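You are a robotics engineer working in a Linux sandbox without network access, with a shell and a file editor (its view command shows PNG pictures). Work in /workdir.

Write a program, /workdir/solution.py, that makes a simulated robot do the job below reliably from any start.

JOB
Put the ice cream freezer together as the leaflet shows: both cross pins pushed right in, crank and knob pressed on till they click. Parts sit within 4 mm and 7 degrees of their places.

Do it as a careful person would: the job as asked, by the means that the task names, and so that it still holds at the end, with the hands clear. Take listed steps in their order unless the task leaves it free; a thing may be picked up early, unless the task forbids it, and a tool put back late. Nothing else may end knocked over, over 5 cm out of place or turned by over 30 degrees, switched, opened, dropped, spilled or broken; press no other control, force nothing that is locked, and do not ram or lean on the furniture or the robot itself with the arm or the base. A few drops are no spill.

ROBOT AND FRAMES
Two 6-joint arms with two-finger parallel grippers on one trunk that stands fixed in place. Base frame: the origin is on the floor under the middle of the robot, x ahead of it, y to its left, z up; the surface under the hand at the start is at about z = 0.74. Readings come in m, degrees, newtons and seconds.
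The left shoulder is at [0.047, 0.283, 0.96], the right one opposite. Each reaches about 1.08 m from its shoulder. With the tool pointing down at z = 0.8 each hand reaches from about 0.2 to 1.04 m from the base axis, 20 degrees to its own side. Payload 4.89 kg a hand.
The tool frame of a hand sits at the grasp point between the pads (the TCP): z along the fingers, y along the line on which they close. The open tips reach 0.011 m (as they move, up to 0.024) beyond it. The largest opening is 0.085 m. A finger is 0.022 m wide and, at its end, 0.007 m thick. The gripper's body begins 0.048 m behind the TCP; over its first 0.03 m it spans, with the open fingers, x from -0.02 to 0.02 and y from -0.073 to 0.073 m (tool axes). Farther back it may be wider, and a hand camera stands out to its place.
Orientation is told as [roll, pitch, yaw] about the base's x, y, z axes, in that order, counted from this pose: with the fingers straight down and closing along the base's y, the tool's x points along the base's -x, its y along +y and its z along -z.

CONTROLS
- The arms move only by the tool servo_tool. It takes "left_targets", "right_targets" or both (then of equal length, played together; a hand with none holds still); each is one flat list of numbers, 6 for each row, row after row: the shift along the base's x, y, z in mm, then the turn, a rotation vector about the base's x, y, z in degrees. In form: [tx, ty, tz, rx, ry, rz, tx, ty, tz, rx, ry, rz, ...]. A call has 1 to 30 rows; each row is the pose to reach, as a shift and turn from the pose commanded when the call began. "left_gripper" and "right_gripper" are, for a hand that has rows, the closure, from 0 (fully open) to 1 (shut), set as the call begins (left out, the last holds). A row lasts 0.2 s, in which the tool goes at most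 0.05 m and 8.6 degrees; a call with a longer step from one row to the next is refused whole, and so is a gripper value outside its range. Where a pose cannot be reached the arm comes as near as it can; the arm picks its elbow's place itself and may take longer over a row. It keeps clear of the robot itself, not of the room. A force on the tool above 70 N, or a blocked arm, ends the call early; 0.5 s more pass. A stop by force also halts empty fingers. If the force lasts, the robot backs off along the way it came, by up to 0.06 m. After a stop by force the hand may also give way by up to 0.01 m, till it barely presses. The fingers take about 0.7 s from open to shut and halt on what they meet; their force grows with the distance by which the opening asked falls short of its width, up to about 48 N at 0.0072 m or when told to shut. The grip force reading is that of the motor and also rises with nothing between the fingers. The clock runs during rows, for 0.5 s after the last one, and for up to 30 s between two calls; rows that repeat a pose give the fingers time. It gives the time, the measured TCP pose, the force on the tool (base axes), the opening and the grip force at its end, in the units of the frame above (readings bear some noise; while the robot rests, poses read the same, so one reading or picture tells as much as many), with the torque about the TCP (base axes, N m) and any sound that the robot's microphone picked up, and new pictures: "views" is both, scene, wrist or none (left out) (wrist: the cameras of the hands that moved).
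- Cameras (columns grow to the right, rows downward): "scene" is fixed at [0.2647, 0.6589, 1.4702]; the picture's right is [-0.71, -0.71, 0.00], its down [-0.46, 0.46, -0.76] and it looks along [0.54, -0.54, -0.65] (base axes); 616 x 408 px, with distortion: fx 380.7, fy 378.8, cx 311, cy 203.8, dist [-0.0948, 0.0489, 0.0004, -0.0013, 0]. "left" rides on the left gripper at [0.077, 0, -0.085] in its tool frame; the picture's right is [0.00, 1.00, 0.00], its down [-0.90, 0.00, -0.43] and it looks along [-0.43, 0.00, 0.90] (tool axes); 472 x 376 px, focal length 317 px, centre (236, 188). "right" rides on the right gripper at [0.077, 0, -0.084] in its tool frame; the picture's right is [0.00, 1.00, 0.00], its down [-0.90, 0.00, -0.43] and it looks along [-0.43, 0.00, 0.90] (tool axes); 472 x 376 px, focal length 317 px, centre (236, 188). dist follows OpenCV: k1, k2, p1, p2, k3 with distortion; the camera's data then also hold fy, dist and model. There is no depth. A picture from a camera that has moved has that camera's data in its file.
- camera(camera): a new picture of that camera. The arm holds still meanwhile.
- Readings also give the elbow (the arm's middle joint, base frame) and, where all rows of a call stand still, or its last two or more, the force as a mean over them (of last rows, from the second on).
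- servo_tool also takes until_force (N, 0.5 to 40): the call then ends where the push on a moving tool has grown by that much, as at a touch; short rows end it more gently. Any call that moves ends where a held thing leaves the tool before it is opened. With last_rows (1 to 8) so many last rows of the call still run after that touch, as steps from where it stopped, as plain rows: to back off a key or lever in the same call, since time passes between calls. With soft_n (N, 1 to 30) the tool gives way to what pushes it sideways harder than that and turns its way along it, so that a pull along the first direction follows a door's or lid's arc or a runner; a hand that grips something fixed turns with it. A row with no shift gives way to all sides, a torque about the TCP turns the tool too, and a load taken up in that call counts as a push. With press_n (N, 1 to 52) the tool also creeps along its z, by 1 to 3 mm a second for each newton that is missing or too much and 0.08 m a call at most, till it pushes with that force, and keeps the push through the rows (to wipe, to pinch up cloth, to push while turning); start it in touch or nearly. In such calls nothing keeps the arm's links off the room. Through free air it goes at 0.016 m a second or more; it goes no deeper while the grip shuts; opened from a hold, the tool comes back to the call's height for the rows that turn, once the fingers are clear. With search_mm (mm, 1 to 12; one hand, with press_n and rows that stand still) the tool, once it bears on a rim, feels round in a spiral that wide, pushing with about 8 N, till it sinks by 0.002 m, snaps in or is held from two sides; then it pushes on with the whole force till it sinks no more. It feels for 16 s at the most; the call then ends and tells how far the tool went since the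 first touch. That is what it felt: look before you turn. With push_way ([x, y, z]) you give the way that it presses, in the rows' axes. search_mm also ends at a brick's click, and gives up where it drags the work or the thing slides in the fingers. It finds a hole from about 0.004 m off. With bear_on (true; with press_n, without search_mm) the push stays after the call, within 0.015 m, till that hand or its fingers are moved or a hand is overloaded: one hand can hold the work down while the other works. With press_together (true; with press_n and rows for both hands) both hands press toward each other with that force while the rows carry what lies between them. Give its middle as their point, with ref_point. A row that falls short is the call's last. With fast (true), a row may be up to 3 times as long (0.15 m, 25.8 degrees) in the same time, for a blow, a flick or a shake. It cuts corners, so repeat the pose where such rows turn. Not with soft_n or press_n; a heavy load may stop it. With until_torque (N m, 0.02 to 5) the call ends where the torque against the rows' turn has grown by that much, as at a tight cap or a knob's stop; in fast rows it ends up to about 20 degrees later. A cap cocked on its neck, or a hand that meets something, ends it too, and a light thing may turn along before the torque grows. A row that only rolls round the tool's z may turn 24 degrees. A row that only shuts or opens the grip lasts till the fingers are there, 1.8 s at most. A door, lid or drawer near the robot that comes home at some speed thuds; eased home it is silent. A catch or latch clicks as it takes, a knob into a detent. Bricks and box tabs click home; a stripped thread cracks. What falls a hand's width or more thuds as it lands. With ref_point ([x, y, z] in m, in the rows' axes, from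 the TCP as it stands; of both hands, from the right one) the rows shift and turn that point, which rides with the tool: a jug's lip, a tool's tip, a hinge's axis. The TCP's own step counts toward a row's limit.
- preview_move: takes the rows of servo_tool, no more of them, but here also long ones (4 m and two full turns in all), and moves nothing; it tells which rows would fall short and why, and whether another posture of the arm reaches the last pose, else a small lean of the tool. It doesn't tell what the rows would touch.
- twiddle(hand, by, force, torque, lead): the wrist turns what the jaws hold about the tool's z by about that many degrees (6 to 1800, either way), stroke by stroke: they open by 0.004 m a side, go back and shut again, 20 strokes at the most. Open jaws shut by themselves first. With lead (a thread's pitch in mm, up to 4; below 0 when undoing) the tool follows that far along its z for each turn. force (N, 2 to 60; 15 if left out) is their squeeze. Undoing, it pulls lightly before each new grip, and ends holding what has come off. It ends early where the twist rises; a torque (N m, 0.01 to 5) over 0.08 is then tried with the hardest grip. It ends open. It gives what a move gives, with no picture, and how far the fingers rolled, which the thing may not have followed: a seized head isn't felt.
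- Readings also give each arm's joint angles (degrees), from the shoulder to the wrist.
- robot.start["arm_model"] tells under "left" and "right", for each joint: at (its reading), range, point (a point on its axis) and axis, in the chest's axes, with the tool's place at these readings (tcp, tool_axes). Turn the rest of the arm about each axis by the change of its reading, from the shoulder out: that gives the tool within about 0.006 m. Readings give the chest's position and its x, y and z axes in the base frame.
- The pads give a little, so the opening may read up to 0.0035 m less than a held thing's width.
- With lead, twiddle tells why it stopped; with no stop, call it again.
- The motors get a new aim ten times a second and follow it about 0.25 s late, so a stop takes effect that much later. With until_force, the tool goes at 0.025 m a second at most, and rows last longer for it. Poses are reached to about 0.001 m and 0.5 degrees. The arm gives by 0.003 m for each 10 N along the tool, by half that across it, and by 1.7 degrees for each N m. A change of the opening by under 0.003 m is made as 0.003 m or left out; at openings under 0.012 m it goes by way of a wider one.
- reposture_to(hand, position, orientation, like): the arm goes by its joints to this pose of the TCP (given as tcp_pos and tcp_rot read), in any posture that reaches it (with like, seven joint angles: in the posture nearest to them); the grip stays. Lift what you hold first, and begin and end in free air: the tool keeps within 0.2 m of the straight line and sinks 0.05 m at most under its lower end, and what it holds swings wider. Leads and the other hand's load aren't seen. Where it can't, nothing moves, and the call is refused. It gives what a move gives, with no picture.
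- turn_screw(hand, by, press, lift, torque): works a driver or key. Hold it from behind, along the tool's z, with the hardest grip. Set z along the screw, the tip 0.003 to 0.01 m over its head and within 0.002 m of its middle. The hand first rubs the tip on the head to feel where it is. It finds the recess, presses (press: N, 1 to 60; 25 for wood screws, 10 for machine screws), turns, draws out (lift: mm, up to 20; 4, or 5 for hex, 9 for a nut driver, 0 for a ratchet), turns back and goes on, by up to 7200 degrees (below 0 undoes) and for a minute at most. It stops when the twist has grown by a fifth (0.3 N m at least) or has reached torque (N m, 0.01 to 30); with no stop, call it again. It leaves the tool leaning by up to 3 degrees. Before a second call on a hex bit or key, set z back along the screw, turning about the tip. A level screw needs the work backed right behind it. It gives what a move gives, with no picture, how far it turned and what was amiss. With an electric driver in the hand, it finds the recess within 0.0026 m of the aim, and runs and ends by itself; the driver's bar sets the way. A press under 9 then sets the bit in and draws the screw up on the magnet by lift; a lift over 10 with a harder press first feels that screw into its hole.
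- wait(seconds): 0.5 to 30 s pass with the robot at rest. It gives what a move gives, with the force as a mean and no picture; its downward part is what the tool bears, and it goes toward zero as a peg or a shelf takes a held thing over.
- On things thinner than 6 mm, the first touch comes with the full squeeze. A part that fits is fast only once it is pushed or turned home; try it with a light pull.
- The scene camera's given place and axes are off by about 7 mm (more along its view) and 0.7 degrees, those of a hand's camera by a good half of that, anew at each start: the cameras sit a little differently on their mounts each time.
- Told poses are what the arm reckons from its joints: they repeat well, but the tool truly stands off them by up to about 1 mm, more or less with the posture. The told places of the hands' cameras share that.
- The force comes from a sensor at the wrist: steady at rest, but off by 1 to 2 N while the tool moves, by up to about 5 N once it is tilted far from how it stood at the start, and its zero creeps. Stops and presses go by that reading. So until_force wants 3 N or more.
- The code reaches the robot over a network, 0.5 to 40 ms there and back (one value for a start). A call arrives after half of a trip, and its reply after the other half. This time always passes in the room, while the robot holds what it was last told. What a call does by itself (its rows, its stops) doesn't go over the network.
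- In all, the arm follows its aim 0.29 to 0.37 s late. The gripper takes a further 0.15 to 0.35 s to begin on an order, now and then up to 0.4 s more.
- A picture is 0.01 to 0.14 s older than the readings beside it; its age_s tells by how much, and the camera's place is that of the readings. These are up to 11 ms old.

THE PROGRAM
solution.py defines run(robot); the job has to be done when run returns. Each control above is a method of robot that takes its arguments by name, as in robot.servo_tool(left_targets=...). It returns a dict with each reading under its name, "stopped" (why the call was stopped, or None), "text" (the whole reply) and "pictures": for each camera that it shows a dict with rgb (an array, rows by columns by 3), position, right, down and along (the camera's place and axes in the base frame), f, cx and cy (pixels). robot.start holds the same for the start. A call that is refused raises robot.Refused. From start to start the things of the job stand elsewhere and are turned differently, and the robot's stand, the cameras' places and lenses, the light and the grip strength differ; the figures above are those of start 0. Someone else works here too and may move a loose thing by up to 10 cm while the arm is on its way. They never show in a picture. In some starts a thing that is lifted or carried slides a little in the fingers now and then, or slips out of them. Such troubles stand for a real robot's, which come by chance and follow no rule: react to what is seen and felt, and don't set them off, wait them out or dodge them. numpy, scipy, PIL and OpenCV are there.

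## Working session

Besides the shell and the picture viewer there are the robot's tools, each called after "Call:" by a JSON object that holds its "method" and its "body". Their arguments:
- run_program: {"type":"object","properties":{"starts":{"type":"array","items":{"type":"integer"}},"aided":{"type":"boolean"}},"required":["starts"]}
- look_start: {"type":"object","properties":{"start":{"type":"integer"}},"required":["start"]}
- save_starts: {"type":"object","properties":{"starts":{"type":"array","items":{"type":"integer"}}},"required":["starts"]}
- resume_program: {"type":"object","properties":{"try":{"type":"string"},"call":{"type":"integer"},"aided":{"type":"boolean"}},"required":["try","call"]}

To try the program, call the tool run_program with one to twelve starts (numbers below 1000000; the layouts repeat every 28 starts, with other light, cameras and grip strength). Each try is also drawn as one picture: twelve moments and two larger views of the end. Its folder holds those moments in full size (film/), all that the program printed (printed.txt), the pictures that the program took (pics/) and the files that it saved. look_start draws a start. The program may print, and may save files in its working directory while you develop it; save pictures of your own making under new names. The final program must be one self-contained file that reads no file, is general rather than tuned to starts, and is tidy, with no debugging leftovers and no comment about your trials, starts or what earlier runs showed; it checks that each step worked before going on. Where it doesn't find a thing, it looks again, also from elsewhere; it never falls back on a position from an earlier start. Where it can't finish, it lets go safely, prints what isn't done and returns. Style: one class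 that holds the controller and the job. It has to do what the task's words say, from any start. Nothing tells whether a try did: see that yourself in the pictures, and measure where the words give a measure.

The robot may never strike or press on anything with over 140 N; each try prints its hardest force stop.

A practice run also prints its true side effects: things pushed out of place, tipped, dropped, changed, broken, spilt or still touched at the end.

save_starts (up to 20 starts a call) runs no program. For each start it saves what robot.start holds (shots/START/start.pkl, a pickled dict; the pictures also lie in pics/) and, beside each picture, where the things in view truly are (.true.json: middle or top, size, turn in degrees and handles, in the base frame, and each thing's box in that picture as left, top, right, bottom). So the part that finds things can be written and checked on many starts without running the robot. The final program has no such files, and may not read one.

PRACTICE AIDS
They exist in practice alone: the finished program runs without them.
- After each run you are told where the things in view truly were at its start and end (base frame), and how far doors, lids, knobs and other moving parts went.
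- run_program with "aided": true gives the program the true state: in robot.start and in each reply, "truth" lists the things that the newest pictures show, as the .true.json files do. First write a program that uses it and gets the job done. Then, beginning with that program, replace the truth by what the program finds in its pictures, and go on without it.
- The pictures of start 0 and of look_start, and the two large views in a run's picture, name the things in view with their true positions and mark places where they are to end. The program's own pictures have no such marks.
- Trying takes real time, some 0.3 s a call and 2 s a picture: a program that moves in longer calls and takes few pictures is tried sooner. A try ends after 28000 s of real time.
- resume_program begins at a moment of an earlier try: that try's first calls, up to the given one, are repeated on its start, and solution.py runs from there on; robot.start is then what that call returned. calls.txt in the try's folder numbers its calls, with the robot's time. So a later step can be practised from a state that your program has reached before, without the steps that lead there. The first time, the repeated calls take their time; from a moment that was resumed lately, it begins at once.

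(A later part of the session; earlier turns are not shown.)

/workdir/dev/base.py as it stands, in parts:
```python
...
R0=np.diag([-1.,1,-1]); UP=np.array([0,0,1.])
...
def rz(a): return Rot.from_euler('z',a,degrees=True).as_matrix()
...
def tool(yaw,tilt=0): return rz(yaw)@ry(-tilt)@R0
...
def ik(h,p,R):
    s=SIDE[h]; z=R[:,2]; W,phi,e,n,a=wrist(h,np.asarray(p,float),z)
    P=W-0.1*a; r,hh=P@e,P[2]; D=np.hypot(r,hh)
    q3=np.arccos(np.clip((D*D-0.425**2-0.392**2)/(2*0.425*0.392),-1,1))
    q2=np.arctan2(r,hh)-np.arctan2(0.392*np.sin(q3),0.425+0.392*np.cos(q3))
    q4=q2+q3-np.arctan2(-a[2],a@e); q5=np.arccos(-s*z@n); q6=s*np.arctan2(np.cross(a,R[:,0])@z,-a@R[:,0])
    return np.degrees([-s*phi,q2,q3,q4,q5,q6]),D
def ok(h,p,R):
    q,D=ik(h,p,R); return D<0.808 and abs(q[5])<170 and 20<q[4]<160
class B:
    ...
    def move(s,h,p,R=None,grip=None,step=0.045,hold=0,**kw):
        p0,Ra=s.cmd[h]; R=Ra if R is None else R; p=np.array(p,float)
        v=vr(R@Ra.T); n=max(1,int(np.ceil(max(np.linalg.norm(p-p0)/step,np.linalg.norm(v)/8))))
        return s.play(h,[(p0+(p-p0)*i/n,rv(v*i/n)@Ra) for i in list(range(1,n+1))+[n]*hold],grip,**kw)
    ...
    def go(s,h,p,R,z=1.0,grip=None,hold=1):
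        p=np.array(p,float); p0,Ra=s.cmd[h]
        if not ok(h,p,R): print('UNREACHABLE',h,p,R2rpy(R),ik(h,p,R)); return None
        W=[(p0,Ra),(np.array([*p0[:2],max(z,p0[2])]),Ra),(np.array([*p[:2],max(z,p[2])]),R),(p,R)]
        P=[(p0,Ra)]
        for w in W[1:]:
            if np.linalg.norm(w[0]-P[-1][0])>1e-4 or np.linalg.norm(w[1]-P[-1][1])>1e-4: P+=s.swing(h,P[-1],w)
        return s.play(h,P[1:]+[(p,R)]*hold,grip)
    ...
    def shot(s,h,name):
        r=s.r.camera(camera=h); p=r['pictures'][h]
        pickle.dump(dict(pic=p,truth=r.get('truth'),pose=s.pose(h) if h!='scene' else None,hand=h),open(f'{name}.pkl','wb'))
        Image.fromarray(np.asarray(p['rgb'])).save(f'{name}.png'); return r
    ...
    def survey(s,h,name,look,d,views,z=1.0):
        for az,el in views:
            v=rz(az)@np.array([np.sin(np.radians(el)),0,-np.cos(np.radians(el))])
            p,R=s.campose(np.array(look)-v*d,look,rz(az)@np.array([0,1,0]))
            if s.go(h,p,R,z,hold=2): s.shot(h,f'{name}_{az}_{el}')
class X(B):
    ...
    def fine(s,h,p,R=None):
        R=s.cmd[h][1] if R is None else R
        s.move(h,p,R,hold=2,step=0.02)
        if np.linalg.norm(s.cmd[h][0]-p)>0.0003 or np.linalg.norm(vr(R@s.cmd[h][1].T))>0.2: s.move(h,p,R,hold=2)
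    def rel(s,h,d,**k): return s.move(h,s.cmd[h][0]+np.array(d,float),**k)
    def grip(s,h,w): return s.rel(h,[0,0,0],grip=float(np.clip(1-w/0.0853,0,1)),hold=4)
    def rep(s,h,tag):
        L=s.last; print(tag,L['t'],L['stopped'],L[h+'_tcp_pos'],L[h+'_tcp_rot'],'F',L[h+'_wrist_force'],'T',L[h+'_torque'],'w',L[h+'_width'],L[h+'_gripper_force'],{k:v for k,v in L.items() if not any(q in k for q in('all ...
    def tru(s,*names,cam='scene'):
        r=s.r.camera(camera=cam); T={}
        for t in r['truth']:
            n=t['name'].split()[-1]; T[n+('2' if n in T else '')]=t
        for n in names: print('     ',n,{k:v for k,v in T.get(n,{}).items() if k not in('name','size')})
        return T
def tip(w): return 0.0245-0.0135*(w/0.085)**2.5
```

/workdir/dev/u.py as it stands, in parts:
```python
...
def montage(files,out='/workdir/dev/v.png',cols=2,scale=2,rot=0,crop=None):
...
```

View /workdir/dev/v.png

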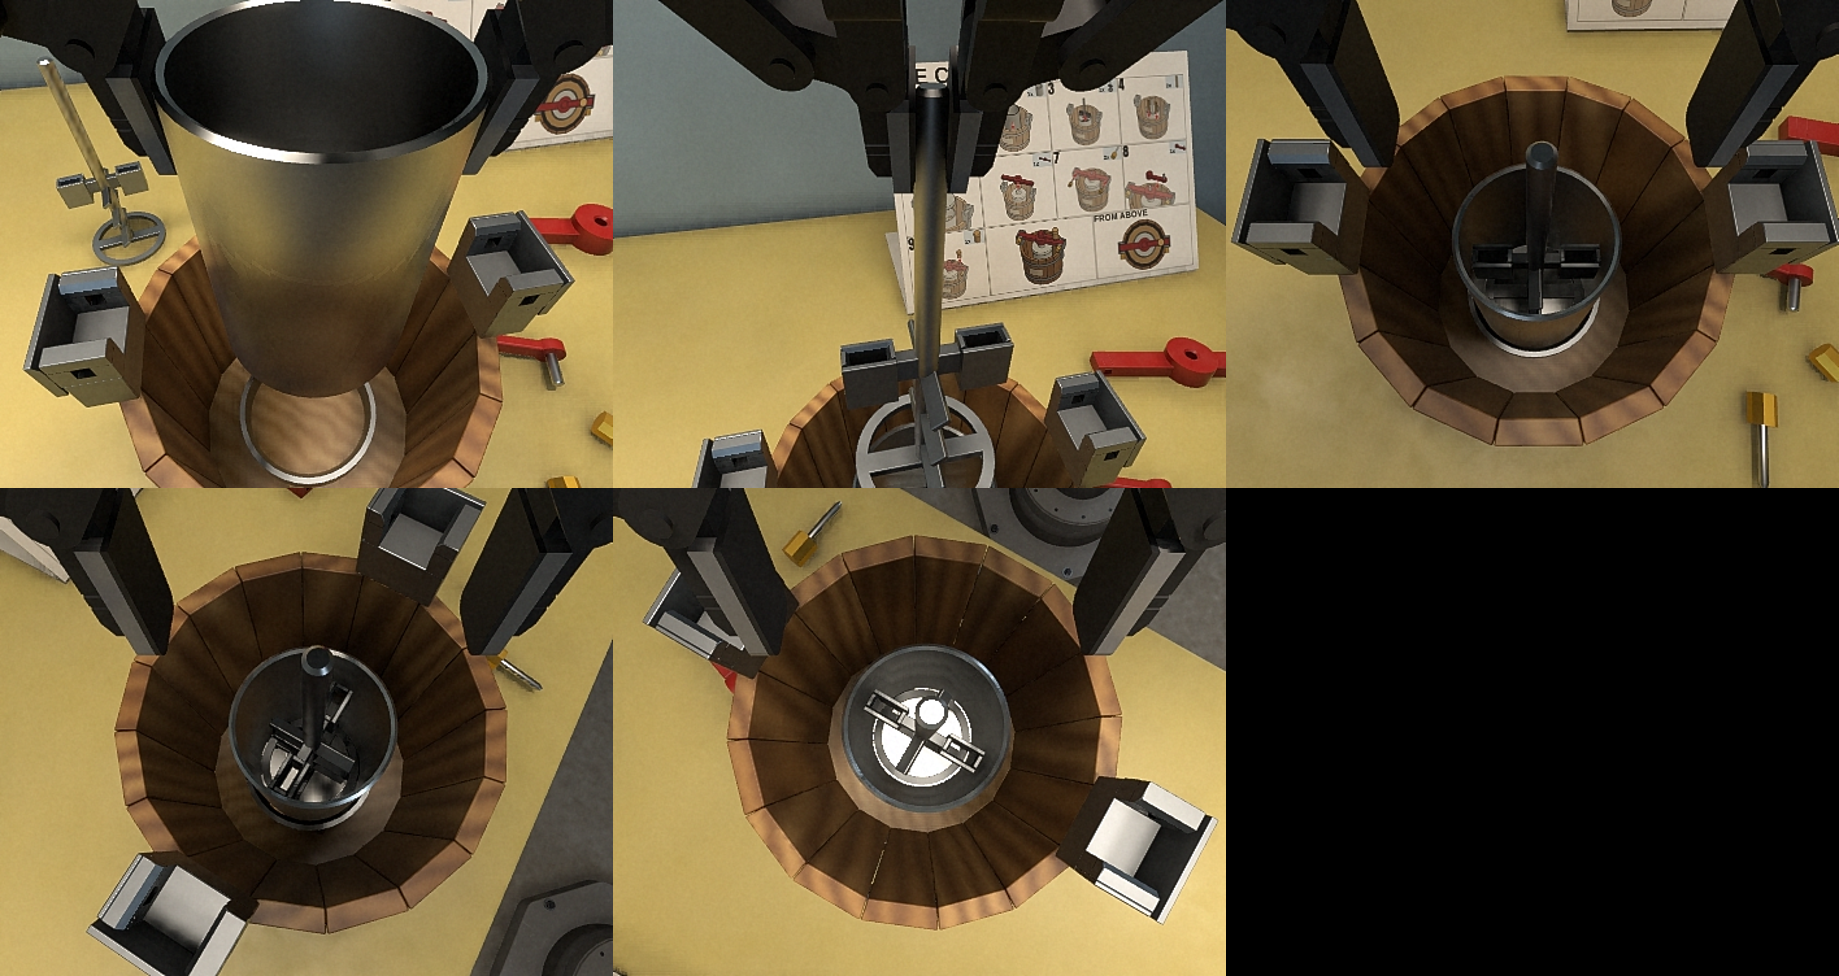

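```bash
cd /workdir
cat > dev/e1.py <<'E'
def run(robot):
    b=X(robot); h='left'
    c=np.array([0.7613,-0.003,0.74])
    for k,(xy,s) in enumerate([((0.813,0.362),1),((0.861,0.390),-1)]):
        R=tool(-59+90,30); top=np.array([*xy,0.854]); p=top-[0,0,0.012]-R[:,2]*(tip(0.014)-0.012)
        b.go(h,p+[0,0,0.04],R,grip=0.6,z=1.02); b.fine(h,p,R); b.grip(h,0); b.rep(h,'grip'); b.rel(h,[0,0,0.04],step=0.01,hold=3); b.rep(h,'up'); b.tru('paddle','paddle2')
        off=rz(-31)@(p-top); R=tool(0,30); q=c+[0,s*0.0232,0.102+0.1]+off
        b.go(h,q+[0,0,0.04],R,z=1.05); b.fine(h,q+[0,0,0.004],R); b.shot(h,f'paddle_over{k}'); b.rel(h,[0,0,-0.05],until_force=4,step=0.01); b.rep(h,'paddle down')
        b.shot(h,f'paddle_in{k}'); b.grip(h,0.018); b.rep(h,'open'); b.rel(h,-R[:,2]*0.06,step=0.02); b.shot(h,f'paddle_out{k}'); b.tru('paddle','paddle2','dasher',cam=h)
    R=tool(-10,10); l=np.array([0.681,0.336,0.74]); off=np.array([0,0,0.0155+0.002])-R[:,2]*tip(0.03)
    b.go(h,l+off+[0,0,0.04],R,grip=0.4,z=1.02); b.fine(h,l+off,R); b.grip(h,0); b.rep(h,'grip'); b.rel(h,[0,0,0.04],step=0.01,hold=3); b.rep(h,'up')
    b.go(h,c+off+[0,0,0.22],R,z=1.02); b.fine(h,c+off+[0,0,0.205],R); b.shot(h,'lid_over'); b.rel(h,[0,0,-0.1],until_force=5,step=0.01); b.rep(h,'lid down'); print(off)
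    b.grip(h,0.05); b.rel(h,[0,0,0.09],step=0.02); b.tru('lid','dasher','can',cam=h)
    b.go(h,[0.5,0.55,1.1],R0,grip=0)
    h='right'
    R=tool(-102); f=np.array([0.884,-0.317,0.74]); off=np.array([0,0,0.004+tip(0.048)])
    b.go(h,f+off+[0,0,0.04],R,grip=0.2,z=0.95); b.fine(h,f+off,R); b.grip(h,0); b.rep(h,'grip'); b.rel(h,[0,0,0.04],step=0.01,hold=3); b.rep(h,'up')
    R=tool(-90); b.go(h,c+off+[0,0,0.22],R,z=1.0); b.fine(h,c+off+[0,0,0.205],R); b.shot(h,'frame_over'); b.rel(h,[0,0,-0.06],until_force=6,step=0.01); b.rep(h,'frame down'); print(off)
    b.grip(h,0.07); b.rel(h,[0,0,0.06],step=0.02); b.tru('frame','lid','dasher','tub',cam=h)
    b.survey(h,'asm',c+[0,0,0.16],0.22,[(0,55),(30,70)],z=1.02)
    b.go(h,[0.6,-0.2,1.0],R0)
E
cat dev/base.py dev/e1.py > solution.py
```

```text
(no output)
```

Call:
{"method": "resume_program", "body": {"try": "runs/009_start1", "call": 46, "aided": true}}

```text
start 1: the program ran to its end; ended at 204 s after 65 calls; force stops 0; side effects: none; picture: runs/010_start1/film.png
truly, at the start (base frame, m): ice cream freezer tub middle [0.774, 0.009, 0.828], turned 12.0 degrees; cream can middle [0.862, 0.207, 0.798], turned 177.0 degrees; freezer dasher middle [0.964, 0.137, 0.831], turned 101.0 degrees; beech paddle middle [0.813, 0.362, 0.804], turned -59.0 degrees; beech paddle middle [0.861, 0.39, 0.804], turned -59.0 degrees; can lid middle [0.681, 0.336, 0.756], turned -36.0 degrees; crank frame middle [0.884, -0.317, 0.752], turned -102.0 degrees; cross pin middle [0.663, -0.154, 0.748], turned 80.0 degrees; cross pin middle [0.697, -0.223, 0.748], turned 127.0 degrees; freezer crank middle [0.775, -0.163, 0.752], turned -109.0 degrees; crank knob middle [0.742, -0.388, 0.753], turned -130.0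 degrees
truly, at the end (base frame, m): ice cream freezer tub middle [0.762, -0.003, 0.828], turned -90.0 degrees; cream can middle [0.761, -0.003, 0.812], turned -178.0 degrees; freezer dasher middle [0.761, -0.003, 0.849], turned 89.0 degrees; beech paddle middle [0.74, 0.342, 0.743], turned -148.0 degrees; can lid middle [0.761, -0.004, 0.878], turned -36.0 degrees; crank frame middle [0.761, -0.003, 0.91], turned -90.0 degrees; cross pin middle [0.663, -0.154, 0.748], turned 80.0 degrees; cross pin middle [0.697, -0.223, 0.748], turned 127.0 degrees; freezer crank middle [0.775, -0.163, 0.752], turned -109.0 degrees; crank knob middle [0.742, -0.388, 0.753], turned -130.0 degrees
1.1] F [1.7, -2.4, -3.4] T [0.43, 0.0, 0.24] w 0.014 47.1 {}
      paddle {}
      paddle2 {}
paddle down 134.3 stopped in row 2 (left hand): the force on the tool changed by as much as was asked; the commanded pose now lies on the row's line, as far along as the tool got [0.7552, -0.0265, 0.9392] [0.1, -30.3, -0.1] F [0.4, -2.0, -1.7] T [0.36, -0.1, 0.23] w 0.014 48.0 {}
open 136.6 None [0.7555, -0.0265, 0.9399] [0.4, -29.9, -0.2] F [0.6, -2.7, -1.1] T [0.23, -0.05, 0.2] w 0.0176 0.0 {}
      paddle {'centre': [0.76, -0.027, 0.813], 'yaw': -91.0, 'tilt': 1, 'foot_top_z': [0.763, 0.863]}
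      paddle2 {}
      dasher {'centre': [0.761, -0.003, 0.849], 'yaw': 89.0, 'tilt': 0, 'foot_top_z': [0.758, 0.94]}
grip 147.4 None [0.6776, 0.3366, 0.7805] [-0.1, -10.1, -9.9] F [0.0, -1.1, -1.0] T [0.15, -0.01, 0.05] w 0.0299 47.9 {}
up 149.8 None [0.677, 0.3365, 0.8198] [0.0, -10.1, -9.9] F [-0.3, -1.1, -2.2] T [0.14, -0.07, 0.04] w 0.0299 47.4 {}
lid down 160.8 stopped in row 10 (left hand): the force on the tool changed by as much as was asked; the commanded pose now lies on the row's line, as far along as the tool got [0.7577, -0.0027, 0.9026] [0.1, -10.2, -9.7] F [-0.6, -0.3, 0.3] T [0.06, -0.18, 0.05] w 0.0299 47.9 {}
[-0.004   0.0007  0.0406]
      lid {'centre': [0.761, -0.004, 0.878], 'yaw': -36.0, 'tilt': 0, 'foot_top_z': [0.862, 0.894]}
      dasher {'centre': [0.761, -0.003, 0.849], 'yaw': 89.0, 'tilt': 0, 'foot_top_z': [0.758, 0.94]}
      can {'centre': [0.761, -0.003, 0.812], 'yaw': -178.0, 'tilt': 0, 'foot_top_z': [0.754, 0.87]}
grip 178.9 None [0.8841, -0.3171, 0.765] [0.1, 0.0, -102.2] F [0.0, 0.3, 0.3] T [0.07, 0.02, 0.04] w 0.0464 47.5 {}
up 181.3 None [0.8839, -0.3173, 0.8053] [0.2, 0.0, -102.2] F [0.0, 0.1, -2.3] T [-0.03, 0.03, -0.01] w 0.0464 47.8 {}
frame down 190.8 stopped in row 6 (right hand): the force on the tool changed by as much as was asked; the commanded pose now lies on the row's line, as far along as the tool got [0.7614, -0.0027, 0.9229] [0.1, -0.7, -90.0] F [0.7, -0.2, -0.8] T [-0.01, -0.09, 0.04] w 0.0464 47.9 {}
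[0.     0.     0.0253]
      frame {'centre': [0.761, -0.003, 0.91], 'yaw': -90.0, 'tilt': 0, 'foot_top_z': [0.898, 0.922]}
      lid {'centre': [0.761, -0.004, 0.878], 'yaw': -36.0, 'tilt': 0, 'foot_top_z': [0.862, 0.894]}
      dasher {'centre': [0.761, -0.003, 0.849], 'yaw': 89.0, 'tilt': 0, 'foot_top_z': [0.758, 0.94]}
      tub {'centre': [0.762, -0.003, 0.828], 'yaw': -90.0, 'tilt': 0, 'foot_top_z': [0.74, 0.916]}
```

```bash
cd /workdir/dev; head -14 ../runs/010_start1/printed.txt | cut -c1-330; python3 -c "
from u import *
D='../runs/010_start1/'
montage([D+f'{n}.png' for n in ['paddle_over0','paddle_over1','paddle_in1','paddle_out1','lid_over','frame_over','asm_0_55','asm_30_70']],'v.png',4,1.05,180)
"
```

```text
grip 97.8 None [0.808, 0.3588, 0.8527] [0.0, -30.1, 30.9] F [1.3, -1.7, -2.2] T [0.31, 0.04, 0.21] w 0.014 48.1 {}
up 100.1 None [0.8079, 0.3586, 0.8926] [0.0, -30.1, 30.9] F [1.5, -1.8, -2.5] T [0.32, 0.02, 0.21] w 0.014 47.7 {}
      paddle {'centre': [0.861, 0.39, 0.804], 'yaw': -59.0, 'tilt': 0, 'foot_top_z': [0.754, 0.854]}
      paddle2 {}
STOP/SHORT stopped in row 8 (left hand): the held thing left the tool; the commanded pose is now the measured one [0.7826 0.1986 1.0495] [0.7551 0.0202 0.9807] 
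paddle down 110.0 None [0.7548, 0.0199, 0.8951] [-0.2, -29.9, 0.2] F [1.1, -1.8, -1.8] T [0.22, -0.02, 0.18] w 0.0 38.7 {}
open 112.5 None [0.7547, 0.0201, 0.8956] [0.2, -30.4, 0.0] F [1.9, -0.9, -0.4] T [0.26, -0.05, 0.21] w 0.0176 0.1 {}
      paddle {'centre': [0.861, 0.39, 0.804], 'yaw': -59.0, 'tilt': 0, 'foot_top_z': [0.754, 0.854]}
      paddle2 {}
      dasher {'centre': [0.761, -0.002, 0.849], 'yaw': 89.0, 'tilt': 0, 'foot_top_z': [0.758, 0.94]}
grip 123.5 None [0.856, 0.3866, 0.8525] [0.2, -30.1, 31.1] F [1.9, -1.9, -1.4] T [0.32, 0.14, 0.25] w 0.014 48.2 {}
up 125.8 None [0.8561, 0.3865, 0.8919] [0.1, -30.1, 31.1] F [1.7, -2.4, -3.4] T [0.43, 0.0, 0.24] w 0.014 47.1 {}
      paddle {}
      paddle2 {}
```

View /workdir/dev/v.png

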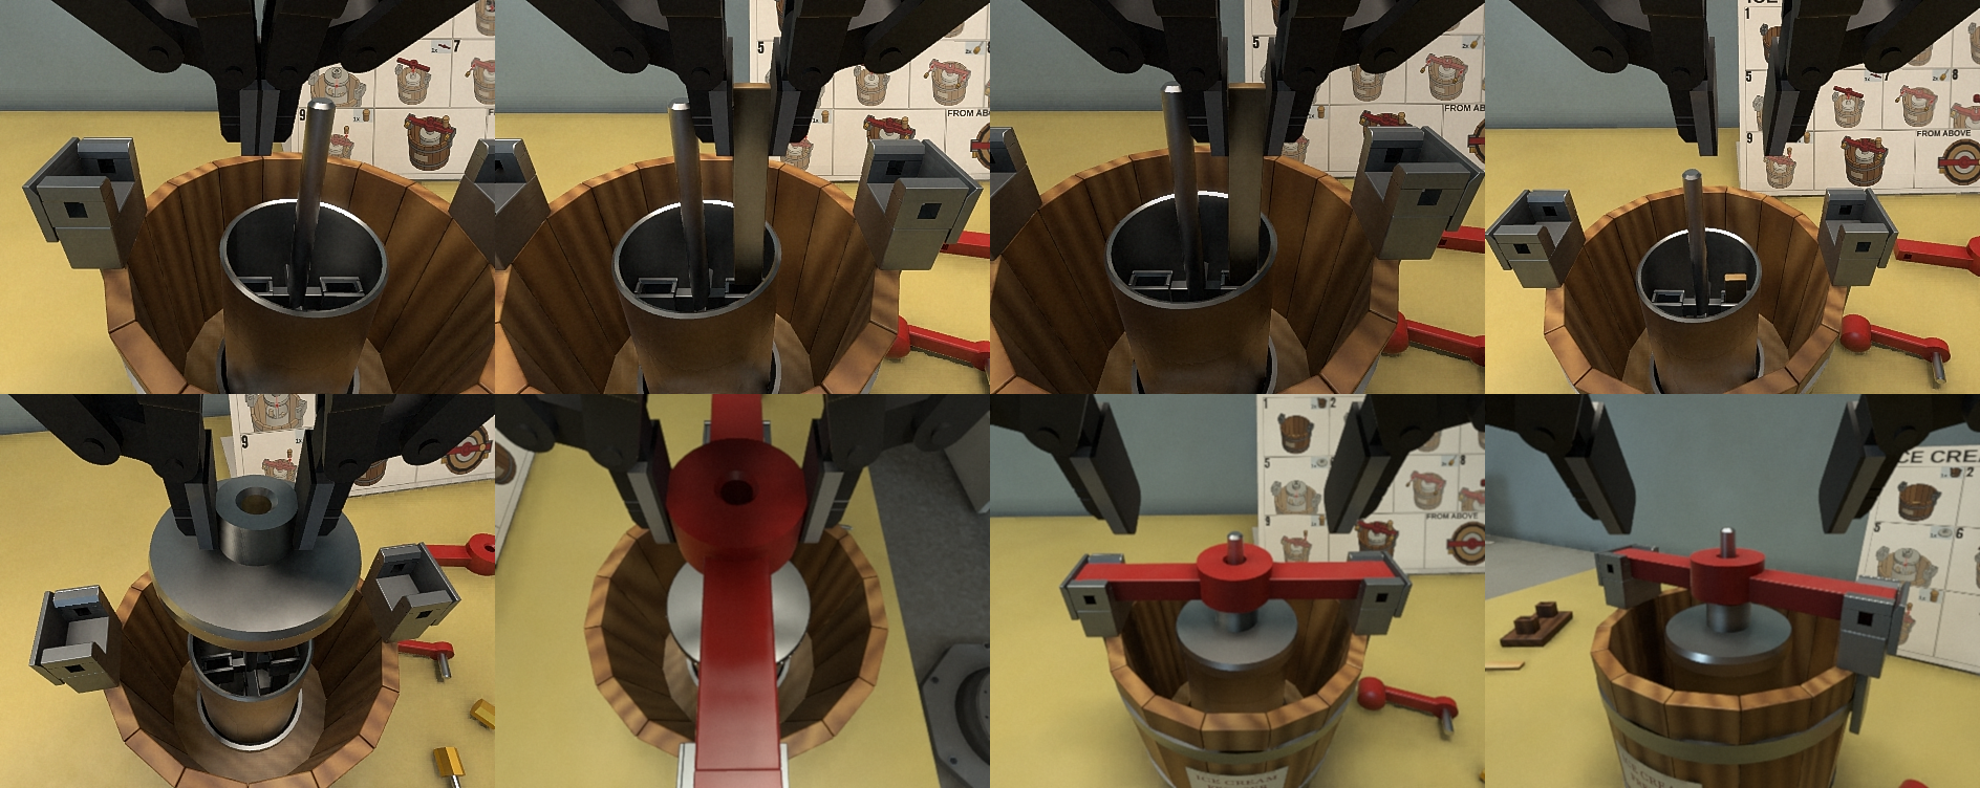

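```bash
cd /workdir
tail -2 runs/010_start1/calls.txt; cat > dev/e1.py <<'E'
def run(robot):
    b=X(robot); h='right'
    c=np.array([0.7615,-0.003,0.74])
    for k,(xy,yaw,s) in enumerate([((0.663,-0.154),80+90,-1),((0.697,-0.223),127+90,1)]):
        d=rz(yaw)@[1,0,0]; face=np.array([*xy,0.7485])-d*0.009
        off=np.array([-0.013,0,tip(0.017)-0.0055]); fl=180 if abs((yaw+180)%360-180)>170 else 0
        R=tool(yaw); p=face+rz(yaw)@off
        if not ok(h,p,R): R=tool(yaw+180); fl=180
        else: fl=0
        b.go(h,p+[0,0,0.04],R,grip=0.55,z=0.95); b.fine(h,p,R); b.grip(h,0); b.rep(h,'grip'); b.rel(h,[0,0,0.04],step=0.01,hold=3); b.rep(h,'up')
        hole=c+[-0.0205,s*0.0882,0.1663]; R=tool(fl)
        if not ok(h,hole+off,R): R=tool(fl,0); print('hm',ik(h,hole+off,R))
        b.go(h,hole+off-[0.06,0,0],R,z=0.97); b.fine(h,hole+off-[0.041,0,0],R); b.shot(h,f'pin_over{k}')
        for i in range(14):
            b.rel(h,[0.003,0,0],hold=2); b.rep(h,f'  in {(b.cmd[h][0]-hole-off)[0]*1000:.1f}')
            if b.last[h+'_wrist_force'][0]<-6: break
        b.tru('pin','pin2','tub',cam=h)
        b.grip(h,0.03); b.rel(h,[0,0,0.06],step=0.02); b.shot(h,f'pin_in{k}')
        R=tool(90); p=c+[-0.016,s*0.0882,0.160+tip(0.07)]
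        b.go(h,p+[0,0,0.04],R,grip=0,z=0.97); b.fine(h,p,R)
        for w in (0.07,0.066,0.062,0.058,0.05): b.grip(h,w); b.rep(h,f'  pinch {w}')
        b.grip(h,0.085); b.rel(h,[0,0,0.06],step=0.02); b.tru('pin','pin2','tub',cam=h)
E
cat dev/base.py dev/e1.py > solution.py
```

```text
110 201.3 s camera
111 204.0 s servo_tool
```

Call:
{"method": "resume_program", "body": {"try": "runs/010_start1", "call": 111, "aided": true}}

```text
start 1: the program ran to its end; ended at 345 s after 79 calls; force stops 0; side effects: none; picture: runs/011_start1/film.png
truly, at the start (base frame, m): ice cream freezer tub middle [0.774, 0.009, 0.828], turned 12.0 degrees; cream can middle [0.862, 0.207, 0.798], turned 177.0 degrees; freezer dasher middle [0.964, 0.137, 0.831], turned 101.0 degrees; beech paddle middle [0.813, 0.362, 0.804], turned -59.0 degrees; beech paddle middle [0.861, 0.39, 0.804], turned -59.0 degrees; can lid middle [0.681, 0.336, 0.756], turned -36.0 degrees; crank frame middle [0.884, -0.317, 0.752], turned -102.0 degrees; cross pin middle [0.663, -0.154, 0.748], turned 80.0 degrees; cross pin middle [0.697, -0.223, 0.748], turned 127.0 degrees; freezer crank middle [0.775, -0.163, 0.752], turned -109.0 degrees; crank knob middle [0.742, -0.388, 0.753], turned -130.0 degrees
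truly, at the end (base frame, m): ice cream freezer tub middle [0.78, -0.001, 0.828], turned -92.0 degrees; cream can middle [0.781, 0.0, 0.812], turned -170.0 degrees; freezer dasher middle [0.781, 0.001, 0.849], turned 114.0 degrees; beech paddle middle [0.641, -0.119, 0.743], turned 108.0 degrees; beech paddle middle [0.861, 0.39, 0.804], turned -59.0 degrees; can lid middle [0.681, 0.336, 0.756], turned -36.0 degrees; crank frame middle [0.737, 0.034, 0.887], turned -74.0 degrees; cross pin middle [0.759, -0.088, 0.906], turned -95.0 degrees; cross pin middle [0.756, 0.088, 0.907], turned -90.0 degrees; freezer crank middle [0.775, -0.163, 0.752], turned -109.0 degrees; crank knob middle [0.742, -0.388, 0.753], turned -130.0 degrees; paddle holder middle [0.837, 0.376, 0.758], turned -59.0 degrees
854, 0.925] [0.5, 0.0, -0.2] F [-0.3, -0.1, 0.0] T [0.0, -0.06, 0.03] w 0.0166 47.7 {}
  in -23.4 305.6 None [0.7046, 0.0855, 0.9247] [0.5, 0.0, -0.1] F [-0.3, -0.1, -0.1] T [-0.01, -0.04, -0.01] w 0.0166 47.9 {}
  in -20.6 306.9 None [0.7074, 0.0853, 0.9246] [0.5, 0.0, -0.1] F [-0.4, 0.4, -0.3] T [-0.07, -0.07, -0.01] w 0.0166 47.7 {}
  in -16.9 308.2 None [0.7111, 0.0854, 0.9251] [0.5, 0.0, -0.1] F [-0.4, 0.2, -0.3] T [-0.05, -0.07, -0.02] w 0.0166 47.4 {}
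  in -14.1 309.6 None [0.7139, 0.0853, 0.9247] [0.5, 0.0, -0.1] F [-0.3, 0.2, -0.3] T [-0.04, -0.03, 0.01] w 0.0166 48.1 {}
  in -12.0 310.9 None [0.716, 0.0853, 0.9245] [0.5, 0.1, -0.1] F [-2.8, -0.1, -0.1] T [0.02, 0.03, 0.01] w 0.0166 48.0 {}
  in -9.1 312.2 None [0.7189, 0.0856, 0.9254] [0.5, 0.1, -0.1] F [-3.9, -0.4, -0.3] T [0.03, 0.01, -0.02] w 0.0166 48.1 {}
  in -5.5 313.5 None [0.7225, 0.085, 0.9246] [0.5, 0.0, -0.1] F [-0.5, -0.1, -0.3] T [0.0, -0.08, 0.0] w 0.0166 48.2 {}
  in -2.7 314.9 None [0.7253, 0.0843, 0.9244] [0.4, 0.2, -0.4] F [-1.7, -2.4, -0.5] T [-0.07, -0.02, -0.1] w 0.0166 47.4 {}
  in 0.5 316.2 None [0.7285, 0.0841, 0.9243] [0.0, 0.3, -0.4] F [-2.3, -4.4, 0.4] T [-0.11, -0.01, -0.2] w 0.0166 47.7 {}
      pin {'centre': [0.746, -0.09, 0.906], 'yaw': -96.0, 'tilt': 7, 'foot_top_z': [0.894, 0.918]}
      pin2 {'centre': [0.751, 0.084, 0.906], 'yaw': -90.0, 'tilt': 0, 'foot_top_z': [0.897, 0.914]}
      tub {'centre': [0.778, -0.006, 0.828], 'yaw': -99.0, 'tilt': 0, 'foot_top_z': [0.74, 0.916]}
  pinch 0.07 329.1 None [0.7493, 0.0863, 0.9283] [-2.0, -0.6, 89.9] F [9.6, 0.8, 30.1] T [0.39, -1.37, -0.06] w 0.0734 15.1 {}
  pinch 0.066 331.3 None [0.7495, 0.0866, 0.9295] [-2.4, -0.6, 89.9] F [8.9, 0.7, 33.2] T [0.37, -1.31, -0.05] w 0.0688 15.0 {}
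  pinch 0.062 334.1 None [0.7504, 0.0878, 0.9298] [-2.0, -0.7, 90.1] F [11.8, 4.8, 32.5] T [0.41, -1.29, 0.02] w 0.0655 14.8 {}
  pinch 0.058 337.6 None [0.7452, 0.0853, 0.9251] [-0.9, 0.1, 90.0] F [-0.9, -1.8, 26.2] T [-0.02, -0.81, -0.09] w 0.0547 26.9 {}
  pinch 0.05 340.0 None [0.7454, 0.0858, 0.9239] [-0.8, 0.3, 90.0] F [-1.4, -2.1, 25.8] T [-0.01, -0.79, -0.04] w 0.0562 43.8 {}
STOP/SHORT None [0.7434 0.0851 0.969 ] [0.7455 0.086  0.9848] 
      pin {'centre': [0.759, -0.088, 0.906], 'yaw': -95.0, 'tilt': 16, 'foot_top_z': [0.892, 0.919]}
      pin2 {'centre': [0.756, 0.088, 0.907], 'yaw': -90.0, 'tilt': 6, 'foot_top_z': [0.896, 0.918]}
      tub {'centre': [0.78, -0.001, 0.828], 'yaw': -92.0, 'tilt': 0, 'foot_top_z': [0.74, 0.916]}
```

```bash
cd /workdir; cut -c1-200 runs/011_start1/printed.txt; tail -1 runs/011_start1/calls.txt
```

```text
grip 216.8 None [0.6848, -0.1572, 0.7677] [0.2, 0.3, 170.1] F [0.2, 0.3, 0.3] T [-0.04, 0.02, 0.01] w 0.0166 48.1 {}
up 219.1 None [0.684, -0.1581, 0.8076] [0.2, 0.3, 170.1] F [0.0, -0.1, -0.8] T [-0.01, 0.0, -0.01] w 0.0166 47.9 {}
  in -38.0 230.3 None [0.69, -0.0916, 0.925] [-0.1, -0.2, 0.2] F [-0.7, 0.2, -0.1] T [-0.03, -0.04, 0.0] w 0.0166 47.5 {}
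  in -35.2 231.6 None [0.6928, -0.091, 0.9258] [-0.1, -0.4, 0.2] F [-3.3, 0.0, 2.7] T [0.0, -0.12, 0.0] w 0.0166 47.7 {}
  in -32.3 232.9 None [0.6957, -0.0906, 0.9265] [-0.3, -0.3, 0.0] F [-1.7, 2.8, 3.0] T [0.02, -0.18, 0.1] w 0.0166 47.9 {}
  in -29.2 234.2 None [0.6988, -0.0906, 0.9262] [-0.3, -0.3, -0.1] F [-2.3, 1.9, 4.2] T [0.02, -0.17, 0.06] w 0.0166 47.7 {}
  in -26.3 235.6 None [0.7017, -0.0905, 0.9263] [-0.3, -0.1, -0.1] F [-4.5, 1.5, 2.5] T [0.04, -0.1, 0.03] w 0.0166 47.7 {}
  in -23.6 236.9 None [0.7044, -0.0911, 0.9261] [-0.4, -0.1, -0.3] F [-4.5, -0.3, 2.2] T [-0.05, -0.1, -0.06] w 0.0166 48.4 {}
  in -21.2 238.2 None [0.7068, -0.0918, 0.9258] [-0.5, -0.1, -0.4] F [-5.1, -1.2, 2.8] T [-0.03, -0.13, -0.09] w 0.0166 48.1 {}
  in -17.1 239.6 None [0.7109, -0.0918, 0.9257] [-0.5, -0.2, -0.4] F [-2.2, -1.9, 2.7] T [-0.1, -0.18, -0.1] w 0.0166 47.4 {}
  in -13.8 240.9 None [0.7142, -0.0918, 0.9256] [-0.5, -0.2, -0.4] F [-2.0, -2.2, 2.9] T [-0.06, -0.11, -0.08] w 0.0166 48.1 {}
  in -11.5 242.2 None [0.7165, -0.092, 0.9256] [-0.5, -0.1, -0.4] F [-2.6, -2.3, 2.8] T [-0.04, -0.17, -0.08] w 0.0166 47.7 {}
  in -8.1 243.5 None [0.7199, -0.0917, 0.9256] [-0.5, -0.1, -0.4] F [-2.2, -2.4, 2.3] T [-0.05, -0.1, -0.08] w 0.0166 48.2 {}
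  in -4.7 244.9 None [0.7233, -0.092, 0.9255] [-0.5, -0.2, -0.4] F [0.2, -2.2, 2.4] T [-0.08, -0.16, -0.07] w 0.0166 47.7 {}
  in -2.1 246.2 None [0.7259, -0.0918, 0.9257] [-0.5, -0.1, -0.4] F [-3.4, -2.9, 3.9] T [-0.06, -0.13, -0.08] w 0.0166 47.8 {}
  in 0.6 247.5 None [0.7286, -0.0921, 0.9255] [-0.5, 0.0, -0.4] F [-5.1, -3.2, 3.2] T [-0.09, -0.13, -0.08] w 0.0166 47.5 {}
      pin {'centre': [0.751, -0.092, 0.906], 'yaw': -90.0, 'tilt': 1, 'foot_top_z': [0.897, 0.914]}
      pin2 {'centre': [0.697, -0.223, 0.748], 'yaw': 127.0, 'tilt': 0, 'foot_top_z': [0.74, 0.757]}
      tub {'centre': [0.777, -0.007, 0.828], 'yaw': -96.0, 'tilt': 0, 'foot_top_z': [0.74, 0.916]}
  pinch 0.07 261.1 None [0.7499, -0.0913, 0.9273] [-1.9, -0.1, 89.7] F [12.1, -1.4, 30.9] T [0.14, -1.26, -0.2] w 0.0742 16.4 {}
  pinch 0.066 263.2 None [0.7501, -0.0914, 0.9288] [-2.3, -0.2, 89.6] F [10.6, -2.7, 32.4] T [0.06, -1.38, -0.08] w 0.0698 15.4 {}
  pinch 0.062 265.3 None [0.7504, -0.0915, 0.9302] [-2.3, 0.0, 89.9] F [12.1, -2.5, 36.2] T [-0.1, -1.43, -0.02] w 0.0659 16.7 {}
  pinch 0.058 267.3 None [0.7496, -0.0913, 0.9317] [-2.6, 0.2, 90.0] F [9.3, -2.3, 39.2] T [-0.14, -1.51, -0.06] w 0.0616 14.8 {}
  pinch 0.05 269.6 None [0.7516, -0.0912, 0.9337] [-2.7, 0.1, 89.7] F [12.6, -1.9, 41.7] T [-0.14, -1.51, -0.06] w 0.0533 15.7 {}
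STOP/SHORT None [ 0.7468 -0.0912  0.9218] [ 0.7516 -0.0912  0.9337] 
STOP/SHORT None [ 0.7433 -0.091   0.9698] [ 0.7468 -0.0912  0.9818] 
      pin {'centre': [0.747, -0.092, 0.906], 'yaw': -94.0, 'tilt': 7, 'foot_top_z': [0.894, 0.918]}
      pin2 {'centre': [0.697, -0.223, 0.748], 'yaw': 127.0, 'tilt': 0, 'foot_top_z': [0.74, 0.757]}
      tub {'centre': [0.776, -0.007, 0.828], 'yaw': -97.0, 'tilt': 0, 'foot_top_z': [0.74, 0.916]}
grip 286.7 None [0.7144, -0.2102, 0.767] [0.0, 0.0, -142.7] F [-0.2, 0.0, 0.3] T [-0.03, -0.03, 0.01] w 0.0166 48.2 {}
up 289.1 None [0.7151, -0.2093, 0.8079] [0.0, 0.0, -142.7] F [-0.1, -0.3, -0.4] T [0.02, -0.04, 0.01] w 0.0166 47.7 {}
  in -38.4 299.0 None [0.6896, 0.0851, 0.9251] [0.5, 0.0, -0.1] F [-0.2, 0.2, -0.3] T [-0.04, -0.01, -0.01] w 0.0166 48.2 {}
  in -35.6 300.3 None [0.6924, 0.0848, 0.9249] [0.5, 0.0, -0.1] F [-0.2, 0.2, -0.2] T [-0.04, -0.02, 0.01] w 0.0166 48.1 {}
  in -32.2 301.6 None [0.6958, 0.0855, 0.9246] [0.5, 0.0, -0.1] F [-0.2, 0.1, -0.3] T [-0.04, -0.04, 0.0] w 0.0166 48.0 {}
  in -29.6 302.9 None [0.6984, 0.0855, 0.9246] [0.5, 0.0, -0.2] F [-0.2, 0.0, -0.5] T [-0.02, -0.03, 0.0] w 0.0166 47.7 {}
  in -26.3 304.3 None [0.7017, 0.0854, 0.925] [0.5, 0.0, -0.2] F [-0.3, -0.1, 0.0] T [0.0, -0.06, 0.03] w 0.0166 47.7 {}
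  in -23.4 305.6 None [0.7046, 0.0855, 0.9247] [0.5, 0.0, -0.1] F [-0.3, -0.1, -0.1] T [-0.01, -0.04, -0.01] w 0.0166 47.9 {}
  in -20.6 306.9 None [0.7074, 0.0853, 0.9246] [0.5, 0.0, -0.1] F [-0.4, 0.4, -0.3] T [-0.07, -0.07, -0.01] w 0.0166 47.7 {}
  in -16.9 308.2 None [0.7111, 0.0854, 0.9251] [0.5, 0.0, -0.1] F [-0.4, 0.2, -0.3] T [-0.05, -0.07, -0.02] w 0.0166 47.4 {}
  in -14.1 309.6 None [0.7139, 0.0853, 0.9247] [0.5, 0.0, -0.1] F [-0.3, 0.2, -0.3] T [-0.04, -0.03, 0.01] w 0.0166 48.1 {}
  in -12.0 310.9 None [0.716, 0.0853, 0.9245] [0.5, 0.1, -0.1] F [-2.8, -0.1, -0.1] T [0.02, 0.03, 0.01] w 0.0166 48.0 {}
  in -9.1 312.2 None [0.7189, 0.0856, 0.9254] [0.5, 0.1, -0.1] F [-3.9, -0.4, -0.3] T [0.03, 0.01, -0.02] w 0.0166 48.1 {}
  in -5.5 313.5 None [0.7225, 0.085, 0.9246] [0.5, 0.0, -0.1] F [-0.5, -0.1, -0.3] T [0.0, -0.08, 0.0] w 0.0166 48.2 {}
  in -2.7 314.9 None [0.7253, 0.0843, 0.9244] [0.4, 0.2, -0.4] F [-1.7, -2.4, -0.5] T [-0.07, -0.02, -0.1] w 0.0166 47.4 {}
  in 0.5 316.2 None [0.7285, 0.0841, 0.9243] [0.0, 0.3, -0.4] F [-2.3, -4.4, 0.4] T [-0.11, -0.01, -0.2] w 0.0166 47.7 {}
      pin {'centre': [0.746, -0.09, 0.906], 'yaw': -96.0, 'tilt': 7, 'foot_top_z': [0.894, 0.918]}
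      pin2 {'centre': [0.751, 0.084, 0.906], 'yaw': -90.0, 'tilt': 0, 'foot_top_z': [0.897, 0.914]}
      tub {'centre': [0.778, -0.006, 0.828], 'yaw': -99.0, 'tilt': 0, 'foot_top_z': [0.74, 0.916]}
  pinch 0.07 329.1 None [0.7493, 0.0863, 0.9283] [-2.0, -0.6, 89.9] F [9.6, 0.8, 30.1] T [0.39, -1.37, -0.06] w 0.0734 15.1 {}
  pinch 0.066 331.3 None [0.7495, 0.0866, 0.9295] [-2.4, -0.6, 89.9] F [8.9, 0.7, 33.2] T [0.37, -1.31, -0.05] w 0.0688 15.0 {}
  pinch 0.062 334.1 None [0.7504, 0.0878, 0.9298] [-2.0, -0.7, 90.1] F [11.8, 4.8, 32.5] T [0.41, -1.29, 0.02] w 0.0655 14.8 {}
  pinch 0.058 337.6 None [0.7452, 0.0853, 0.9251] [-0.9, 0.1, 90.0] F [-0.9, -1.8, 26.2] T [-0.02, -0.81, -0.09] w 0.0547 26.9 {}
  pinch 0.05 340.0 None [0.7454, 0.0858, 0.9239] [-0.8, 0.3, 90.0] F [-1.4, -2.1, 25.8] T [-0.01, -0.79, -0.04] w 0.0562 43.8 {}
STOP/SHORT None [0.7434 0.0851 0.969 ] [0.7455 0.086  0.9848] 
      pin {'centre': [0.759, -0.088, 0.906], 'yaw': -95.0, 'tilt': 16, 'foot_top_z': [0.892, 0.919]}
      pin2 {'centre': [0.756, 0.088, 0.907], 'yaw': -90.0, 'tilt': 6, 'foot_top_z': [0.896, 0.918]}
      tub {'centre': [0.78, -0.001, 0.828], 'yaw': -92.0, 'tilt': 0, 'foot_top_z': [0.74, 0.916]}
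190 344.6 s camera
```

```bash
cd /workdir
cat > dev/e1.py <<'E'
def run(robot):
    b=X(robot); h='right'
    c=np.array([0.7615,-0.003,0.74])
    b.go('left',[0.5,0.55,1.1],R0,grip=0)
    R=tool(-102); f=np.array([0.884,-0.317,0.74]); off=np.array([0,0,0.004+tip(0.048)])
    b.go(h,f+off+[0,0,0.04],R,grip=0.2,z=0.95); b.fine(h,f+off,R); b.grip(h,0); b.rel(h,[0,0,0.04],step=0.01,hold=3)
    R=tool(-90); b.go(h,c+off+[0,0,0.22],R,z=1.0); b.fine(h,c+off+[0,0,0.205],R); b.rel(h,[0,0,-0.06],until_force=6,step=0.01)
    b.grip(h,0.07); b.rel(h,[0,0,0.06],step=0.02); b.tru('frame','dasher','tub',cam=h)
    for k,(xy,yaw,s) in enumerate([((0.663,-0.154),80+90,-1),((0.697,-0.223),127+90,1)]):
        d=rz(yaw)@[1,0,0]; face=np.array([*xy,0.7485])-d*0.009
        off=np.array([-0.013,0,tip(0.017)-0.0055])
        R=tool(yaw); p=face+rz(yaw)@off; fl=0
        b.go(h,p+[0,0,0.04],R,grip=0.55,z=0.95); b.fine(h,p,R); b.grip(h,0); b.rel(h,[0,0,0.04],step=0.01,hold=3)
        hole=c+[-0.0205,s*0.0882,0.1663]; R=tool(fl)
        b.go(h,hole+off-[0.06,0,0],R,z=0.97); b.fine(h,hole+off-[0.041,0,0],R); b.shot(h,f'pin_over{k}'); b.tru('pin','pin2',cam=h)
        for i in range(14):
            b.move(h,hole+off+[-0.038+0.003*i,0,0],R,hold=3); print(f'  in {(b.cmd[h][0]-hole-off)[0]*1000:.1f}',b.last[h+'_mean force'])
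            if b.last[h+'_mean force'][0]<-3: break
        T=b.tru('pin','pin2','tub',cam=h)
        b.grip(h,0.03); b.rel(h,[0,0,0.06],step=0.02); b.shot(h,f'pin_in{k}')
        R=tool(90); p=c+[-0.018,s*0.0882,0.160+tip(0.07)]
        b.go(h,p+[0,0,0.04],R,grip=0,z=0.97); b.shot(h,f'pin_pinch{k}'); b.move(h,p,R,until_force=5); b.rep(h,'down')
        if b.last['stopped']: b.rel(h,[0,0,0.06]); continue
        for w in (0.078,0.074,0.07,0.066,0.062,0.058,0.05):
            b.move(h,p+[(0.078-max(w,0.061))/2,0,0],R,grip=1-w/0.0853,hold=6); b.rep(h,f'  pinch {w}')
        b.grip(h,0.085); b.rel(h,[0,0,0.06],step=0.02); b.tru('pin','pin2','tub',cam=h)
    b.survey(h,'asm',c+[0,0,0.16],0.22,[(0,45)],z=1.02)
E
cat dev/base.py dev/e1.py > solution.py
```

```text
(no output)
```

Call:
{"method": "resume_program", "body": {"try": "runs/009_start1", "call": 46, "aided": true}}

```text
start 1: the program ran to its end; ended at 270 s after 99 calls; force stops 0; side effects: none; picture: runs/012_start1/film.png
truly, at the start (base frame, m): ice cream freezer tub middle [0.774, 0.009, 0.828], turned 12.0 degrees; cream can middle [0.862, 0.207, 0.798], turned 177.0 degrees; freezer dasher middle [0.964, 0.137, 0.831], turned 101.0 degrees; beech paddle middle [0.813, 0.362, 0.804], turned -59.0 degrees; beech paddle middle [0.861, 0.39, 0.804], turned -59.0 degrees; can lid middle [0.681, 0.336, 0.756], turned -36.0 degrees; crank frame middle [0.884, -0.317, 0.752], turned -102.0 degrees; cross pin middle [0.663, -0.154, 0.748], turned 80.0 degrees; cross pin middle [0.697, -0.223, 0.748], turned 127.0 degrees; freezer crank middle [0.775, -0.163, 0.752], turned -109.0 degrees; crank knob middle [0.742, -0.388, 0.753], turned -130.0 degrees
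truly, at the end (base frame, m): ice cream freezer tub middle [0.761, -0.002, 0.828], turned -90.0 degrees; cream can middle [0.761, -0.002, 0.812], turned -178.0 degrees; freezer dasher middle [0.761, -0.002, 0.849], turned 90.0 degrees; beech paddle middle [0.813, 0.362, 0.804], turned -59.0 degrees; beech paddle middle [0.861, 0.39, 0.804], turned -59.0 degrees; crank frame middle [0.761, -0.002, 0.91], turned -90.0 degrees; cross pin middle [0.749, -0.091, 0.906], turned -88.0 degrees; cross pin middle [0.749, 0.086, 0.906], turned -90.0 degrees; freezer crank middle [0.775, -0.163, 0.752], turned -109.0 degrees
06], 'yaw': -90.0, 'tilt': 2, 'foot_top_z': [0.897, 0.915]}
      pin2 {'centre': [0.697, -0.223, 0.748], 'yaw': 127.0, 'tilt': 0, 'foot_top_z': [0.74, 0.757]}
      tub {'centre': [0.762, -0.005, 0.828], 'yaw': -90.0, 'tilt': 0, 'foot_top_z': [0.74, 0.916]}
      pin {'centre': [0.751, -0.093, 0.906], 'yaw': -90.0, 'tilt': 2, 'foot_top_z': [0.897, 0.915]}
      pin2 {'centre': [0.71, 0.086, 0.907], 'yaw': -90.0, 'tilt': 0, 'foot_top_z': [0.899, 0.915]}
  in -38.6 [-0.36, 0.11, -0.38]
  in -35.3 [-2.74, -3.0, 0.33]
  in -31.1 [-1.28, -2.9, -0.61]
  in -29.2 [-1.79, -4.9, 0.1]
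  in -26.2 [-1.48, -3.26, -0.58]
  in -23.0 [-2.14, -4.32, -1.25]
  in -19.7 [-0.91, -2.54, -0.55]
  in -17.2 [-1.39, -3.06, -0.12]
  in -13.8 [-1.03, -1.89, -1.09]
  in -11.2 [-1.46, -0.13, -2.81]
  in -8.3 [-0.57, -0.08, -1.01]
  in -4.8 [-0.74, 0.33, -1.61]
  in -1.6 [-0.28, -0.51, -0.69]
  in 0.7 [-1.01, 0.01, -2.24]
      pin {'centre': [0.748, -0.091, 0.906], 'yaw': -91.0, 'tilt': 2, 'foot_top_z': [0.897, 0.915]}
      pin2 {'centre': [0.751, 0.085, 0.906], 'yaw': -90.0, 'tilt': 0, 'foot_top_z': [0.898, 0.915]}
      tub {'centre': [0.762, -0.003, 0.828], 'yaw': -91.0, 'tilt': 0, 'foot_top_z': [0.74, 0.916]}
down 247.4 None [0.7433, 0.0848, 0.9162] [0.1, -0.2, 90.1] F [-0.4, -0.1, 0.7] T [0.01, -0.05, 0.01] w 0.085 0.0 {}
  pinch 0.078 249.5 None [0.7444, 0.085, 0.9164] [0.0, 0.5, 90.0] F [2.0, -0.9, 0.6] T [0.01, -0.11, -0.05] w 0.0781 1.8 {}
  pinch 0.074 251.6 None [0.7452, 0.0855, 0.9165] [-0.1, -0.2, 90.0] F [0.6, 0.0, 0.6] T [-0.01, -0.1, -0.01] w 0.0745 0.7 {}
  pinch 0.07 253.8 None [0.7469, 0.0854, 0.9157] [-0.1, -0.2, 89.9] F [1.0, 0.3, 0.5] T [-0.03, -0.03, 0.01] w 0.0706 0.7 {}
  pinch 0.066 255.9 None [0.7491, 0.0854, 0.9159] [0.2, 0.2, 90.0] F [0.1, 0.0, -0.1] T [-0.03, 0.02, -0.01] w 0.0662 0.0 {}
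  pinch 0.062 258.0 None [0.7515, 0.0852, 0.9161] [-0.1, -0.2, 89.9] F [-0.2, 0.1, 0.2] T [-0.02, -0.03, -0.01] w 0.0623 0.1 {}
  pinch 0.058 260.1 None [0.7517, 0.0855, 0.9167] [0.3, 0.1, 89.8] F [-4.2, -0.6, 0.9] T [0.0, -0.16, -0.09] w 0.0608 10.5 {}
  pinch 0.05 262.3 None [0.7515, 0.0856, 0.917] [-0.1, 0.1, 90.2] F [-6.8, 1.3, 3.2] T [-0.07, 0.09, -0.45] w 0.0608 47.8 {}
      pin {'centre': [0.749, -0.091, 0.906], 'yaw': -88.0, 'tilt': 13, 'foot_top_z': [0.895, 0.917]}
      pin2 {'centre': [0.749, 0.086, 0.906], 'yaw': -90.0, 'tilt': 3, 'foot_top_z': [0.896, 0.915]}
      tub {'centre': [0.761, -0.002, 0.828], 'yaw': -90.0, 'tilt': 0, 'foot_top_z': [0.74, 0.916]}
```

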